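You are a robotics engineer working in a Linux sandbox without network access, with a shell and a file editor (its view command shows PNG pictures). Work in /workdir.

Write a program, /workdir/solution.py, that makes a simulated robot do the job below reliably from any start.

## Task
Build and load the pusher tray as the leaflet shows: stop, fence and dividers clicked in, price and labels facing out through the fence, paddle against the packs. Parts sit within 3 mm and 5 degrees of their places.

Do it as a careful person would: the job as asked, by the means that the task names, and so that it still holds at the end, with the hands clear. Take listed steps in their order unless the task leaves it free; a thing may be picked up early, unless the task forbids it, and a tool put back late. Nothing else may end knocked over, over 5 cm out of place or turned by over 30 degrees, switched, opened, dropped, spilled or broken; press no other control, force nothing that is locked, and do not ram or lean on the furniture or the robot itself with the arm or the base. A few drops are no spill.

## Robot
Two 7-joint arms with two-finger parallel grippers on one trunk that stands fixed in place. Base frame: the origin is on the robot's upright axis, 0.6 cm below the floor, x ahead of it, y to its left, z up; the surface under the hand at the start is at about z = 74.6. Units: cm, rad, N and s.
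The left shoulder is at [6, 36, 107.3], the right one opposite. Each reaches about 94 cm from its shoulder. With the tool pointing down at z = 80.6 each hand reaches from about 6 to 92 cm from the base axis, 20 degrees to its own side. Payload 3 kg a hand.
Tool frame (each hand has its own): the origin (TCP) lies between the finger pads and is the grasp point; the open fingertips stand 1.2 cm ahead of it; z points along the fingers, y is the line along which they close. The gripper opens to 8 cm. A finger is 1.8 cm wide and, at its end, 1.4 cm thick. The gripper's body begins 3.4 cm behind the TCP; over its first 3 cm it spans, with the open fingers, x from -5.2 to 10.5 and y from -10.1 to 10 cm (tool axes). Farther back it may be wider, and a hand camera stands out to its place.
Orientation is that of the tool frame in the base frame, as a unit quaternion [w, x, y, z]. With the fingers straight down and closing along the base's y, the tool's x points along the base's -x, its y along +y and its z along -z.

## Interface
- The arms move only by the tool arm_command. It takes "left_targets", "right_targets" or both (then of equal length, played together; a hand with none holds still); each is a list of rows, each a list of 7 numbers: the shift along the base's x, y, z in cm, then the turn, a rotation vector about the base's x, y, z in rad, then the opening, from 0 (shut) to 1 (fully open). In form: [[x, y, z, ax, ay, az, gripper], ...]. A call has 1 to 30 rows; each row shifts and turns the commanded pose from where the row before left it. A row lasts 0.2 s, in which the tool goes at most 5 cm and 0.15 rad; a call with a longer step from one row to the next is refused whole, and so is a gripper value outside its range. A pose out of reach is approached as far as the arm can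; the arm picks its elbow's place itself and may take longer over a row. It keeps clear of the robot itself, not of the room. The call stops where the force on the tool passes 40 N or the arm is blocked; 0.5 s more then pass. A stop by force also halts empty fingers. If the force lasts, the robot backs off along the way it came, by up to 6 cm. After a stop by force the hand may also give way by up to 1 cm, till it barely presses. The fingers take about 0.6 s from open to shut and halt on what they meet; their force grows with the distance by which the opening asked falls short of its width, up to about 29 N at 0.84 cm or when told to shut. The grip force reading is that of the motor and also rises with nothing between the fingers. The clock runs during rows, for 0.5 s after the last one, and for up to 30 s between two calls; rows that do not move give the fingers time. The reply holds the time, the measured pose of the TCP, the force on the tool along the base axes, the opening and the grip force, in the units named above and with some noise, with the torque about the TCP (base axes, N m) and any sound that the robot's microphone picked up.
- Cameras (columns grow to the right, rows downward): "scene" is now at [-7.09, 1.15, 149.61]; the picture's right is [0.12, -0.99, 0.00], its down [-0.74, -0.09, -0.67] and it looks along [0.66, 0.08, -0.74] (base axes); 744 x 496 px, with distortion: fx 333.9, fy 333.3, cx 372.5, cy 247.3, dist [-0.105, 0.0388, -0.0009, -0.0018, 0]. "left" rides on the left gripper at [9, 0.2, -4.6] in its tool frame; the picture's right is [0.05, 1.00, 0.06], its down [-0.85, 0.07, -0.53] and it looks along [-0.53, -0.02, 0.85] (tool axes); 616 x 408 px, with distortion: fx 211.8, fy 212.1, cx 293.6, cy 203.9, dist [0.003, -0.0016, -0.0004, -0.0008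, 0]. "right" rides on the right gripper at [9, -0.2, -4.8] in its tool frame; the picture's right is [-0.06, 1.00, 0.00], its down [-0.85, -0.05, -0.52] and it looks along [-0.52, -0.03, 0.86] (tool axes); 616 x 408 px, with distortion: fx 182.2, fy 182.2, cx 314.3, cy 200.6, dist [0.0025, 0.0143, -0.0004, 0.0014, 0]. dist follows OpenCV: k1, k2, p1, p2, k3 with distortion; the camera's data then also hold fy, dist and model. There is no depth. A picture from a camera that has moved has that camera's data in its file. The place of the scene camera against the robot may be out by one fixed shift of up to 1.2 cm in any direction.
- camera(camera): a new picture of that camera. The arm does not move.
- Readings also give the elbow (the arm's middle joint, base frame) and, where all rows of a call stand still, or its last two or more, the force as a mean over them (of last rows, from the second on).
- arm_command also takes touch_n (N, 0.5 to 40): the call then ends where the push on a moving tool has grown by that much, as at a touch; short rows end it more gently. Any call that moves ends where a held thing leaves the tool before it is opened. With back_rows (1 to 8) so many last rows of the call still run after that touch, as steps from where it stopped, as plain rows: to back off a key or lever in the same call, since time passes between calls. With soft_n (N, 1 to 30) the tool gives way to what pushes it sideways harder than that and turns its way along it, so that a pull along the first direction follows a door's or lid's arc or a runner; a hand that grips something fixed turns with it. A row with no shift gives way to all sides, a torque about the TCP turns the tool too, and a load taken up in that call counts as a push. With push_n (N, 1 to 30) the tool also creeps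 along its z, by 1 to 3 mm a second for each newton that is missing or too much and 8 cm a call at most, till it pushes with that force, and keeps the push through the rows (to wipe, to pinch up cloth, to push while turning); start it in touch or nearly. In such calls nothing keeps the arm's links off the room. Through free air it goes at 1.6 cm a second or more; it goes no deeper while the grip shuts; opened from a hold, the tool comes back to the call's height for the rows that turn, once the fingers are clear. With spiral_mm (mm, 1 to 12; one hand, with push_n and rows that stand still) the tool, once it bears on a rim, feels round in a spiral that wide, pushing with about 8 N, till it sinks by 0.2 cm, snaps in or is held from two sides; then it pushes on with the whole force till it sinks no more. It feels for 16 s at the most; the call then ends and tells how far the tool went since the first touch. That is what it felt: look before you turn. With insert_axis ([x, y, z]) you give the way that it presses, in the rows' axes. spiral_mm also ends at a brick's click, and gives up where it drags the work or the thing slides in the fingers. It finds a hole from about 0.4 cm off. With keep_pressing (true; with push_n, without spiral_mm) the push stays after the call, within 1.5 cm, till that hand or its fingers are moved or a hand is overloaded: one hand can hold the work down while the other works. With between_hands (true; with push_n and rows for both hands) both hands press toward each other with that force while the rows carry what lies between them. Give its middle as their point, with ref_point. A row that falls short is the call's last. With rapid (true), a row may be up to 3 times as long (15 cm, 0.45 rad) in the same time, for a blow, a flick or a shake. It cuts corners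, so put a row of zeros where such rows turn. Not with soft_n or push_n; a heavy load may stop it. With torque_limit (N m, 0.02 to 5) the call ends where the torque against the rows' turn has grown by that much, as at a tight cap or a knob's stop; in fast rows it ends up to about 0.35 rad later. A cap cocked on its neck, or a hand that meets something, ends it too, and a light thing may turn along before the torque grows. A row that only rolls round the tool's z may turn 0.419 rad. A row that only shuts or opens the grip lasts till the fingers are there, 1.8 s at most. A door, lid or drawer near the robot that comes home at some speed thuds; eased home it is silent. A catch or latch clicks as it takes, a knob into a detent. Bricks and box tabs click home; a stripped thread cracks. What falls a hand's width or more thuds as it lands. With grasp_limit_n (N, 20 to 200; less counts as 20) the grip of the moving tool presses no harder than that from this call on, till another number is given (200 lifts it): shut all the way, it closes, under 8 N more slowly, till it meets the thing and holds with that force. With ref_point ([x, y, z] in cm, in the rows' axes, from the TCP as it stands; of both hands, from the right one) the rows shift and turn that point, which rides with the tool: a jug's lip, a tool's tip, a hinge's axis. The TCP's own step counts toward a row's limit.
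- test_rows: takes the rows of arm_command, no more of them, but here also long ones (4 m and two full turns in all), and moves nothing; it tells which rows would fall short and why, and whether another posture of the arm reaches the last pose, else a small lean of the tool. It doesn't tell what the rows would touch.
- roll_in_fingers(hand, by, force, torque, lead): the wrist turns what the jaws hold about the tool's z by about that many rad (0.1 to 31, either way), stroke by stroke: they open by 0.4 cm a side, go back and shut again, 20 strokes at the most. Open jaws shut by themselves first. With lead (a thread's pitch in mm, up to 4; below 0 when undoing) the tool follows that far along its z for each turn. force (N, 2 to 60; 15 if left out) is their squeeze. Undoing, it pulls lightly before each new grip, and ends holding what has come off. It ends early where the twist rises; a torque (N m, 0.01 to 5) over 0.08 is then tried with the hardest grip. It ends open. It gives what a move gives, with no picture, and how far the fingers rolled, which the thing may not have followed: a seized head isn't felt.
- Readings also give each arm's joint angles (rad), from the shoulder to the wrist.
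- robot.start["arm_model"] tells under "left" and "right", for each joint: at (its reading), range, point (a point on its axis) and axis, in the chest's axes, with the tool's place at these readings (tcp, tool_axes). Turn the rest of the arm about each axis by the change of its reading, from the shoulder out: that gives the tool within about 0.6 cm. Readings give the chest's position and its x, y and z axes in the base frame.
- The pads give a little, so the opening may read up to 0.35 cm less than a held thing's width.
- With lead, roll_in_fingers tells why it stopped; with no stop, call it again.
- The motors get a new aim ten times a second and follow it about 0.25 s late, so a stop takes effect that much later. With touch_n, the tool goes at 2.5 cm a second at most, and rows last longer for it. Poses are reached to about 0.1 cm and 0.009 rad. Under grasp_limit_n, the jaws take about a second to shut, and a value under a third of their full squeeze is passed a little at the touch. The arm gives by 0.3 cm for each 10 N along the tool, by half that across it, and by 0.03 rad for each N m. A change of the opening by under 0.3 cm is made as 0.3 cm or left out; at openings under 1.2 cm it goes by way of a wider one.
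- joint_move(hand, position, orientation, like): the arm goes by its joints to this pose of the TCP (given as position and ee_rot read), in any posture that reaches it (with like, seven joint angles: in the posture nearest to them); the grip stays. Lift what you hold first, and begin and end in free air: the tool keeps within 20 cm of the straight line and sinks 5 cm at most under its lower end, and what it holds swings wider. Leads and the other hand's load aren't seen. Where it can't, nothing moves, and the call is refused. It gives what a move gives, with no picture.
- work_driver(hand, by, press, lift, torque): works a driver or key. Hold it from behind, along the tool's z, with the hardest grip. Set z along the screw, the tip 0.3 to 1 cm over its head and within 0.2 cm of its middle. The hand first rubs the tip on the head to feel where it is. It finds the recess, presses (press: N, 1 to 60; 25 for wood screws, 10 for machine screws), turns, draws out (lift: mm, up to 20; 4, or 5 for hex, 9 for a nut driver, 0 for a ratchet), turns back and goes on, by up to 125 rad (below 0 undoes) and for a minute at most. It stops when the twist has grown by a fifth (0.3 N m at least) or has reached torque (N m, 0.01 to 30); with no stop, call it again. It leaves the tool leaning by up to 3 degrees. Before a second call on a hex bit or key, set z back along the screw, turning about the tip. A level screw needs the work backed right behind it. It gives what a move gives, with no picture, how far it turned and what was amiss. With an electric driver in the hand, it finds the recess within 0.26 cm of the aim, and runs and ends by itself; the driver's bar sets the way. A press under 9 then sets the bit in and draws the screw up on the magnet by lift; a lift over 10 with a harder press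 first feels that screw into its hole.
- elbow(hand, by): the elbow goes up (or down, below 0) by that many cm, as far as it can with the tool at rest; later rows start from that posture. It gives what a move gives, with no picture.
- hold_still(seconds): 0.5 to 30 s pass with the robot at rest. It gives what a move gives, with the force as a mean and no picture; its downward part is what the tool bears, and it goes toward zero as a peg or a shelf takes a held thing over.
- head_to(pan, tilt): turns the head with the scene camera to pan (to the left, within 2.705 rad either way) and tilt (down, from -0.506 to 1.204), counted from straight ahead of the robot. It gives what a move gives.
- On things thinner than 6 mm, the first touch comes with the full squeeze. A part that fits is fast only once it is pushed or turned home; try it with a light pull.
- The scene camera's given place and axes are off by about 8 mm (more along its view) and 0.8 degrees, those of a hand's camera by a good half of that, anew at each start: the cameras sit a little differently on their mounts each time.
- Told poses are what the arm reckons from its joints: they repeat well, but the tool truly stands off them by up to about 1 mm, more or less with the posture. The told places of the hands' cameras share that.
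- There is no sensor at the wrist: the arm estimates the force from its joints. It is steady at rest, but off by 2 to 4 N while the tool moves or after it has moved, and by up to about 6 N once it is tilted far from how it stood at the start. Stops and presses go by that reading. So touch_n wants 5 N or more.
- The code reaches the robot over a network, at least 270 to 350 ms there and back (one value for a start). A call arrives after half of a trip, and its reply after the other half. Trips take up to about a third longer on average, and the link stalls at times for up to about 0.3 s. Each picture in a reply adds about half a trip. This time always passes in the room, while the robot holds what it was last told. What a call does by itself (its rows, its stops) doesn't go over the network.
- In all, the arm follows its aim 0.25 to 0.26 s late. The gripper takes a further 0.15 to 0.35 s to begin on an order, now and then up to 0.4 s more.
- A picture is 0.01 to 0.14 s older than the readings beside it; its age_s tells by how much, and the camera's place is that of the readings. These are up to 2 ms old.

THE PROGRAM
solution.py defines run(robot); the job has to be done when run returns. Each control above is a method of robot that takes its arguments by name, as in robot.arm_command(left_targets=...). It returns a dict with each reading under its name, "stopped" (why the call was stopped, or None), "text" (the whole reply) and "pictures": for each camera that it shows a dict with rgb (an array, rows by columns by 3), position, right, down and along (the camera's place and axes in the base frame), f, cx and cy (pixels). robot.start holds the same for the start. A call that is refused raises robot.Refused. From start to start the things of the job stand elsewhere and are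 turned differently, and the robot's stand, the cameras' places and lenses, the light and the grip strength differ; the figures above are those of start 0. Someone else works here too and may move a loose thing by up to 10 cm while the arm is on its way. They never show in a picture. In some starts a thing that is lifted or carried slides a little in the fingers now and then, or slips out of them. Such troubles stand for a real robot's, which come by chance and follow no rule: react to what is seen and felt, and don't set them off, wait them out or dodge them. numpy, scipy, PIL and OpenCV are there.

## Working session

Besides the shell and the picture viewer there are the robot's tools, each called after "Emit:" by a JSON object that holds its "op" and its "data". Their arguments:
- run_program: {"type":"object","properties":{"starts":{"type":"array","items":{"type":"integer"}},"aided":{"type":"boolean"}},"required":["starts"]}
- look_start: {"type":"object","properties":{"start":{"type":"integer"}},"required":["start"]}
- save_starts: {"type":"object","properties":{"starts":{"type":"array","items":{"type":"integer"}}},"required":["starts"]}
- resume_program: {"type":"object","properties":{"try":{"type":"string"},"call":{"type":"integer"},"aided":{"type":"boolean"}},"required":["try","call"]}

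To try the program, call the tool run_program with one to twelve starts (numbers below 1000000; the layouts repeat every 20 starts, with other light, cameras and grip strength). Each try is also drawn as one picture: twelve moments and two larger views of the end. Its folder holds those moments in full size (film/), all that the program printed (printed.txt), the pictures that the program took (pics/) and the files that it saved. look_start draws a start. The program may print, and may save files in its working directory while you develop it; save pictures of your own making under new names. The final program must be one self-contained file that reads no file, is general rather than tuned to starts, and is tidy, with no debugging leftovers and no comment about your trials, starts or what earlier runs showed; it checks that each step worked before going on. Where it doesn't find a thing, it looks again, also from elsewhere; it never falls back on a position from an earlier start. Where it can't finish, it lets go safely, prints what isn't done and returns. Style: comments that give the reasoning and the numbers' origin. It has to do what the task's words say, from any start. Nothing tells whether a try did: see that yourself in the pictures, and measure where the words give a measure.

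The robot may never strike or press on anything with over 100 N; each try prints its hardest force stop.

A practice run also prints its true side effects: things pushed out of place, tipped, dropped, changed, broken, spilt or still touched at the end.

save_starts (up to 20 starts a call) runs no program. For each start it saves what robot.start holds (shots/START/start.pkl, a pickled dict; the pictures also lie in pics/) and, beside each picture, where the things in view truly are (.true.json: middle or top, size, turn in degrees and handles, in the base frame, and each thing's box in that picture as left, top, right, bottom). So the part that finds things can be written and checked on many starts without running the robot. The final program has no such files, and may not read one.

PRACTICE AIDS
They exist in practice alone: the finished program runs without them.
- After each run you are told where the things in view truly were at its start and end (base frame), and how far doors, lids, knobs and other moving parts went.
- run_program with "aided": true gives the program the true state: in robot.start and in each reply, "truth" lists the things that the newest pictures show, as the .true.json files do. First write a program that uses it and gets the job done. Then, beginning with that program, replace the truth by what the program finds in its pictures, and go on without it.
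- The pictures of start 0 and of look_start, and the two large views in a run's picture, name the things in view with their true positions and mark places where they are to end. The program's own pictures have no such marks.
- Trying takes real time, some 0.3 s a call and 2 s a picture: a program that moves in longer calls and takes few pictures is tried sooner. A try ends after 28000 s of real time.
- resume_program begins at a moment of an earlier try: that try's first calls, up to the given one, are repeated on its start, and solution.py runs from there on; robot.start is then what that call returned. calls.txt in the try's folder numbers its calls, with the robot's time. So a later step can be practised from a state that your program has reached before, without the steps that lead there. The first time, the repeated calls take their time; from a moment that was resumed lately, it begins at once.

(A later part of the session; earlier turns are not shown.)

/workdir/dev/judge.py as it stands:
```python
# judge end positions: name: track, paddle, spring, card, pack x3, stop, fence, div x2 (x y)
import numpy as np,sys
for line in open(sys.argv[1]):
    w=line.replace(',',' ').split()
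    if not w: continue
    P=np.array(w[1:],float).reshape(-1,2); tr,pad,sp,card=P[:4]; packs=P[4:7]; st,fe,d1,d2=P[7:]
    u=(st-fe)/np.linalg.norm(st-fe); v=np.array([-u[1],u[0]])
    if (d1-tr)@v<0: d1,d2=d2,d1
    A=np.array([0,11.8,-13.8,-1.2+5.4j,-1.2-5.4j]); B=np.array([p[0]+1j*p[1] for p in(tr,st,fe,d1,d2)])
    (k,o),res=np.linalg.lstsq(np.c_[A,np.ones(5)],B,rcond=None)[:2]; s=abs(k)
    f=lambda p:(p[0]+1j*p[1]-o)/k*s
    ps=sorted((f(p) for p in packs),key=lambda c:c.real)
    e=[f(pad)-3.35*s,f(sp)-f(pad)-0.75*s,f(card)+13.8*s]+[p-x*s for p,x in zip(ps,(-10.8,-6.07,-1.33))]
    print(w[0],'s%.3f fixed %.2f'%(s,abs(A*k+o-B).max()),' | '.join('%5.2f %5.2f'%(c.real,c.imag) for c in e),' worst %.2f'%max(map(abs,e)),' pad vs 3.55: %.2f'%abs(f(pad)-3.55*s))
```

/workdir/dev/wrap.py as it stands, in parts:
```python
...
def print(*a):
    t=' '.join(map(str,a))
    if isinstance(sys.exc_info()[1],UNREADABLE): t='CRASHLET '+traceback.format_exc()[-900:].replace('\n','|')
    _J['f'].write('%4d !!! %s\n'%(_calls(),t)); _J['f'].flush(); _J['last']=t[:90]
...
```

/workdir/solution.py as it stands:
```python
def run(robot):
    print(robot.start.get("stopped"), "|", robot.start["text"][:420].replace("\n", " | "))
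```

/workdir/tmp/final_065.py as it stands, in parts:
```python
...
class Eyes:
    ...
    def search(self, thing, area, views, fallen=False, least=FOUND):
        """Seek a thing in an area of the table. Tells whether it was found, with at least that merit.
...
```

```bash
cd /workdir && cp tmp/final_065.py solution.py && python - <<'E'
import pickle,glob,re,numpy as np
n=0;thin=0
for f in sorted(glob.glob('runs/*/log.pkl')):
    try: L=pickle.load(open(f,'rb'))
    except Exception as e: print(f,e); continue
    n+=1
    L=[l for l in L if l[0]!='test_rows']
    for i,(name,kw,r) in enumerate(L):
        side='left' if 'left_targets' in kw else 'right' if 'right_targets' in kw else kw.get('hand')
        grip='grasp_limit_n' in kw
        if grip and 0.02<r.get(side+'_width',9)<0.7: thin+=1
        m=re.search(r'limit at (\d+) N',str(r.get('stopped')))
        if m:
            p=L[i-1][2]
            print(f.split('/')[1],i,name,'GRIP' if grip else '',m.group(1),'N', 'w %.2f->%.2f'%(p.get(side+'_width',-1),r[side+'_width']), np.round(r[side+'_position'],1))
print(n,'runs',thin,'thin grips')
E
```

```text
012_start10 366 arm_command  40 N w 0.00->0.04 [59.3  8.6 81.6]
018_start5 266 arm_command  40 N w 0.00->1.00 [63.3  4.9 79.7]
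018_start5 282 arm_command  40 N w 0.00->1.00 [63.5  4.8 79.7]
018_start5 298 arm_command  51 N w 0.00->0.00 [64.5  6.2 79.8]
020_start6 5 arm_command  40 N w 0.00->0.66 [ 61.1 -23.9  80.3]
020_start6 6 arm_command  40 N w 0.66->0.00 [ 60.  -29.4  75.6]
022_start6 5 arm_command  40 N w 0.00->0.12 [ 61.1 -24.3  80.3]
029_start6 24 arm_command  43 N w 0.00->0.00 [ 76.7 -33.9  79.9]
032_start6 6 arm_command  47 N w 0.00->1.01 [ 75.3 -32.2  80.4]
033_start2 674 arm_command  43 N w -1.00->7.22 [61.6 -7.7 87.2]
033_start7 591 arm_command  40 N w 0.00->1.00 [38.2 22.  79.2]
033_start7 594 arm_command  40 N w 0.00->0.00 [38.  18.  78.9]
033_start7 613 arm_command  40 N w 0.00->0.00 [38.3 21.7 79.2]
033_start7 653 arm_command  46 N w 0.00->0.00 [38.7 19.5 79.4]
034_start7 40 arm_command  40 N w 0.00->1.01 [38.1 19.4 78.8]
034_start7 135 arm_command  40 N w 0.00->0.00 [38.4 25.6 78.7]
039_start217 727 arm_command  43 N w 0.00->0.00 [55.4 -4.4 79.3]
042_start241 570 arm_command  40 N w 0.00->0.00 [42.5  7.8 79.3]
042_start241 660 arm_command  51 N w 0.00->0.00 [42.6  7.7 79.3]
042_start241 895 arm_command  40 N w 0.00->0.00 [42.8  7.6 79.4]
042_start245 599 arm_command  45 N w 0.00->1.00 [ 70.7 -56.9  78.6]
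042_start245 620 arm_command  43 N w 0.00->1.00 [ 70.2 -56.7  78.5]
042_start245 638 arm_command  44 N w 0.00->0.20 [ 70.4 -56.2  78.6]
042_start245 656 arm_command  45 N w 0.00->0.00 [ 69.8 -56.9  78.6]
042_start245 674 arm_command  43 N w 0.00->1.00 [ 69.7 -56.   78.4]
042_start245 692 arm_command  45 N w 0.00->0.00 [ 69.6 -56.7  78.5]
042_start245 710 arm_command  45 N w 0.00->0.00 [ 70.1 -55.7  78.5]
042_start245 728 arm_command  44 N w 0.00->1.00 [ 70.3 -55.7  78.4]
044_start217 66 arm_command  40 N w 0.00->0.21 [63.2 33.5 79.4]
044_start217 128 arm_command  40 N w 0.00->0.00 [64.9 30.6 79.9]
045_start217 191 arm_command  40 N w 0.00->0.47 [76.9  4.7 79.3]
045_start245 90 arm_command  40 N w 0.00->0.00 [ 51.6 -24.7  78.6]
047_start241 244 arm_command  103 N w 0.00->0.03 [42.2  7.9 79.3]
048_start241 199 arm_command  47 N w 0.00->0.00 [42.3  8.  79.3]
048_start241 200 arm_command  42 N w 0.00->0.00 [43.4  7.9 79.3]
048_start241 231 arm_command  53 N w 0.20->0.20 [43.1  8.1 79.3]
048_start241 238 arm_command  40 N w 0.20->0.20 [42.   7.9 79.3]
048_start241 278 arm_command  40 N w 0.00->0.00 [44.1  8.2 79.3]
048_start241 320 arm_command  40 N w 0.00->0.05 [40.   7.7 79.3]
048_start241 321 arm_command  40 N w 0.05->0.00 [41.2  7.8 79.2]
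048_start241 364 arm_command  40 N w 0.20->0.20 [43.5  8.1 79.2]
048_start241 412 arm_command  40 N w 0.00->1.00 [40.7  7.8 79.3]
048_start241 460 arm_command  40 N w 0.00->0.00 [41.8  7.9 79.2]
048_start241 461 arm_command  46 N w 0.00->0.01 [43.4  8.2 79.3]
048_start241 501 arm_command  40 N w 0.20->0.20 [43.   8.1 79.3]
048_start241 543 arm_command  73 N w 0.00->0.00 [43.6  8.1 79.3]
048_start241 544 arm_command  40 N w 0.00->0.00 [43.8  8.5 79.3]
048_start241 587 arm_command  47 N w 0.00->0.30 [41.4  7.8 79.3]
048_start241 626 arm_command  69 N w 0.20->0.20 [43.3  7.9 79.3]
048_start241 659 arm_command  40 N w 0.20->0.20 [43.3  8.1 79.3]
048_start241 661 arm_command  88 N w 0.20->0.20 [43.4  8.3 79.2]
048_start241 695 arm_command  40 N w 0.00->0.00 [40.4  7.8 79.2]
048_start241 750 arm_command  40 N w 0.00->0.33 [43.9  8.3 79.3]
048_start241 781 arm_command  40 N w 0.20->0.20 [42.8  8.  79.3]
048_start241 782 arm_command  46 N w 0.20->0.20 [43.4  8.3 79.2]
048_start241 826 arm_command  40 N w 0.00->1.00 [41.4  8.  79.3]
048_start241 866 arm_command  40 N w 0.00->0.07 [41.5  7.9 79.3]
048_start241 905 arm_command  40 N w 0.21->0.20 [42.2  7.7 79.3]
048_start241 941 arm_command  86 N w 0.20->0.20 [43.6  8.2 79.3]
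048_start241 980 arm_command  40 N w 0.00->0.00 [41.1  8.  79.3]
049_start212 84 arm_command  40 N w 0.00->0.00 [ 53.7 -35.5  81.6]
049_start245 103 arm_command  40 N w 0.00->1.00 [ 51.3 -28.8  79. ]
049_start8 185 arm_command  48 N w 0.00->0.91 [78.6 31.  77.7]
050_start8 165 arm_command  47 N w 0.00->0.00 [56.4 24.5 77.9]
053_start217 66 arm_command  56 N w 0.00->0.00 [64.5 32.9 80. ]
053_start217 132 arm_command  52 N w 0.00->0.00 [71.8 25.2 80. ]
053_start217 150 arm_command  51 N w 0.00->0.00 [65.9 32.3 80. ]
053_start217 255 arm_command  50 N w 0.00->0.02 [78.9 19.2 80. ]
053_start217 272 arm_command  52 N w 0.00->1.03 [79.4 24.4 80. ]
053_start217 306 arm_command  50 N w 0.00->0.67 [ 68.8 -56.7  80. ]
053_start217 323 arm_command  51 N w 0.00->1.01 [ 77.1 -50.4  80. ]
053_start217 341 arm_command  53 N w 0.00->1.01 [ 70.  -57.2  80. ]
053_start245 69 arm_command  52 N w 0.00->0.75 [ 48.6 -25.2  79.6]
053_start8 100 arm_command  43 N w 0.00->0.00 [62.9 44.6 78.3]
053_start8 132 arm_command  50 N w 0.00->0.98 [69.7 13.6 78.8]
053_start8 201 arm_command  50 N w 0.00->0.38 [65.1 17.1 78.8]
053_start8 218 arm_command  59 N w 0.00->0.98 [65.8 25.9 78.9]
053_start8 236 arm_command  60 N w 0.00->0.38 [66.3 31.  78.8]
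056_start310 396 arm_command  42 N w 8.00->8.00 [66.  21.  77.5]
180 runs 406 thin grips
```

```bash
cd /workdir && grep -n -i "paddle" src/b_parts.py | head -40; cat runs/072_start518/printed.txt; ls runs/072_start518/film runs/072_start518/pics
```

```text
67:PADDLE = Kind("paddle", "red",
72:# Let go on its plate's top edge, some 20 degrees past the balance, the paddle topples onto the plate.
73:PADDLE_TOPPLING = shift(z=7.12) @ turn(-140 * DEG * Y)
129:PADDLE_ENTRY = shift(11.7, 0, SLAB_TOP)     # 0.7 behind the rail's end
130:PADDLE_BACK = shift(8.3, 0, SLAB_TOP)       # 0.2 before the stop, which leaves room for fingers between the packs
131:PADDLE_SEAT = shift(3.35, 0, SLAB_TOP)      # 0.2 ahead of the drawing, which leaves air between it and the packs
132:SPRING_IN_PADDLE = shift(0.85, 0, 2.5)
137:PACK_PITCH, PACK_TO_PADDLE = 4.6, 4.8       # between their middles when they touch
138:# Where fingertips push the paddle. They push low down, or it would tilt and jam: on its cup; on its plate,
141:# How far the spring goes into the paddle, the card into the fence, and a pack past the paddle's top.
stopped in row 1 (right hand): the force on the tool passed its limit at 62 N (the readings are from after the stop); the commanded pose is now the measured one | time: 177.4 | left_position: [38.01, 61.98, 109.98] | left_ee_rot: [-0.001, -0.297, 0.955, -0.001] | left_wrist_force: [0.2, -0.1, 0.1] | left_mean force: [0.21, -0.48, 0.06] | left_ft_torque: [0.08, -0.04, 0.14] | left_width: 7.99 | left_grip_force: 0.0 | left_joint angles: [-0.658, -0.435, -0.021, 2.442, -0.009, 1.136, -0.073] | left_elbow: [1.3, 32.61, 139.41] | right_position: [73.76, -35.33, 81.54] | right_ee_rot: [-0.041, 0.164, 0.9
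runs/072_start518/film:
00_0s.png
01_16s.png
02_21s.png
03_33s.png
04_45s.png
05_56s.png
06_61s.png
07_76s.png
08_121s.png
09_137s.png
10_166s.png
11_178s.pngls: cannot access 'runs/072_start518/pics': No such file or directory
```

```bash
cd /workdir && cmp solution.py runs/065_start510/solution.py && cmp solution.py runs/064_start500/solution.py && echo "identical to the tried file" && grep -n -E "^(import|from) " solution.py
```

```text
identical to the tried file
9:import collections
10:import copy
11:import itertools
13:import cv2
14:import numpy as np
15:from scipy.linalg import block_diag
16:from scipy.spatial import ConvexHull
17:from scipy.spatial.distance import cdist
18:from scipy.spatial.transform import Rotation
```

Emit:
{"op": "run_program", "data": {"starts": [520]}}

```text
start 520: the program ran to its end; ended at 1233 s after 651 calls; force stops 0; side effects: none; picture: runs/073_start520/film.png
truly, at the start (base frame, cm): pusher track middle [60.4, -0.3, 75.6], turned -83.0 degrees; pusher paddle middle [78.4, -19.3, 78.1], turned 46.0 degrees; coil spring middle [63.2, -31.2, 76.6], turned 59.0 degrees; sprout price card middle [75.1, 23.3, 77.6], turned -34.0 degrees; slim sprout pack middle [50.5, -27.5, 79.3], turned 103.0 degrees; slim sprout pack middle [60.1, 25.1, 79.3], turned -77.0 degrees; slim sprout pack middle [45.5, 35.7, 79.3], turned -173.0 degrees; rear stop middle [78.8, -30.3, 75.4], turned -10.0 degrees; clear fence middle [44.3, 22.5, 75.2], turned -92.0 degrees; lane divider middle [44.7, -2.5, 77.3], turned -85.0 degrees; lane divider middle [49.3, -5.3, 77.3], turned -93.0 degrees; spring holder middle [63.2, -31.2, 75.4], turned -121.0 degrees; card holder middle [75.0, 23.1, 75.4], turned -34.0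 degrees
truly, at the end (base frame, cm): pusher track middle [60.5, -0.1, 75.6], turned -82.0 degrees; pusher paddle middle [60.9, -3.4, 79.3], turned -83.0 degrees; coil spring middle [61.0, -4.1, 78.3], turned 97.0 degrees; sprout price card middle [58.7, 13.3, 79.2], turned -172.0 degrees; slim sprout pack middle [60.4, 1.3, 81.2], turned -173.0 degrees; slim sprout pack middle [59.0, 10.5, 81.2], turned -172.0 degrees; slim sprout pack middle [59.7, 5.7, 81.2], turned -173.0 degrees; rear stop middle [62.0, -11.6, 76.9], turned -82.0 degrees; clear fence middle [58.7, 13.3, 77.4], turned -82.0 degrees; lane divider middle [55.1, 0.4, 77.9], turned -82.0 degrees; lane divider middle [65.6, 1.8, 77.9], turned -82.0 degrees; plum middle [36.9, 89.9, 77.6], turned 3.0 degrees; plum middle [43.5, 91.3, 77.6], turned 93.0 degrees
The tray is built and loaded.
```

```bash
cd /workdir && echo "520 60.5 -0.1 60.9 -3.4 61.0 -4.1 58.7 13.3 60.4 1.3 59.0 10.5 59.7 5.7 62.0 -11.6 58.7 13.3 55.1 0.4 65.6 1.8" > tmp/e073.txt && python dev/judge.py tmp/e073.txt; for d in runs/064_* runs/065_* runs/073_*; do echo "$(basename $d): $(grep -c -E 'left the tool|slipped' $d/printed.txt) slips; $(grep Trouble $d/printed.txt | grep -v -E 'left the tool|slipped' | tr '\n' ';')"; done
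```

```text
520 s0.981 fixed 0.03  0.04 -0.03 | -0.03  0.01 |  0.02 -0.02 | -0.10 -0.09 |  0.11 -0.02 | -0.09  0.09  worst 0.14  pad vs 3.55: 0.16
064_start500: 0 slips; Trouble: the divider does not go into its seat;
064_start501: 0 slips; 
064_start502: 1 slips; 
064_start503: 0 slips; 
064_start504: 0 slips; 
064_start505: 1 slips; Trouble: there is no way to take the spring to its place as it lies;Trouble: there is no way to take the spring to its place as it lies;Trouble: there is no way to take the spring to its place as it lies;Trouble: the pack does not go into its seat;
064_start506: 2 slips; 
064_start507: 0 slips; Trouble: the divider does not go into its seat;Trouble: the divider does not go into its seat;Trouble: the divider does not go into its seat;
064_start508: 0 slips; 
064_start509: 0 slips; 
065_start510: 0 slips; 
065_start511: 0 slips; 
065_start512: 0 slips; 
065_start513: 0 slips; Trouble: the left arm has no clear way;Trouble: the paddle does not slide along the rail;
065_start514: 0 slips; 
065_start515: 2 slips; 
065_start516: 4 slips; Trouble: there is no way to take the pack to its place as it lies;
065_start517: 2 slips; Trouble: the pack is not in its seat;
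065_start518: 0 slips; Trouble: the price card is not in its seat;Trouble: the paddle does not slide along the rail;
065_start519: 0 slips; Trouble: the spring does not go into its seat;
073_start520: 0 slips; 
```

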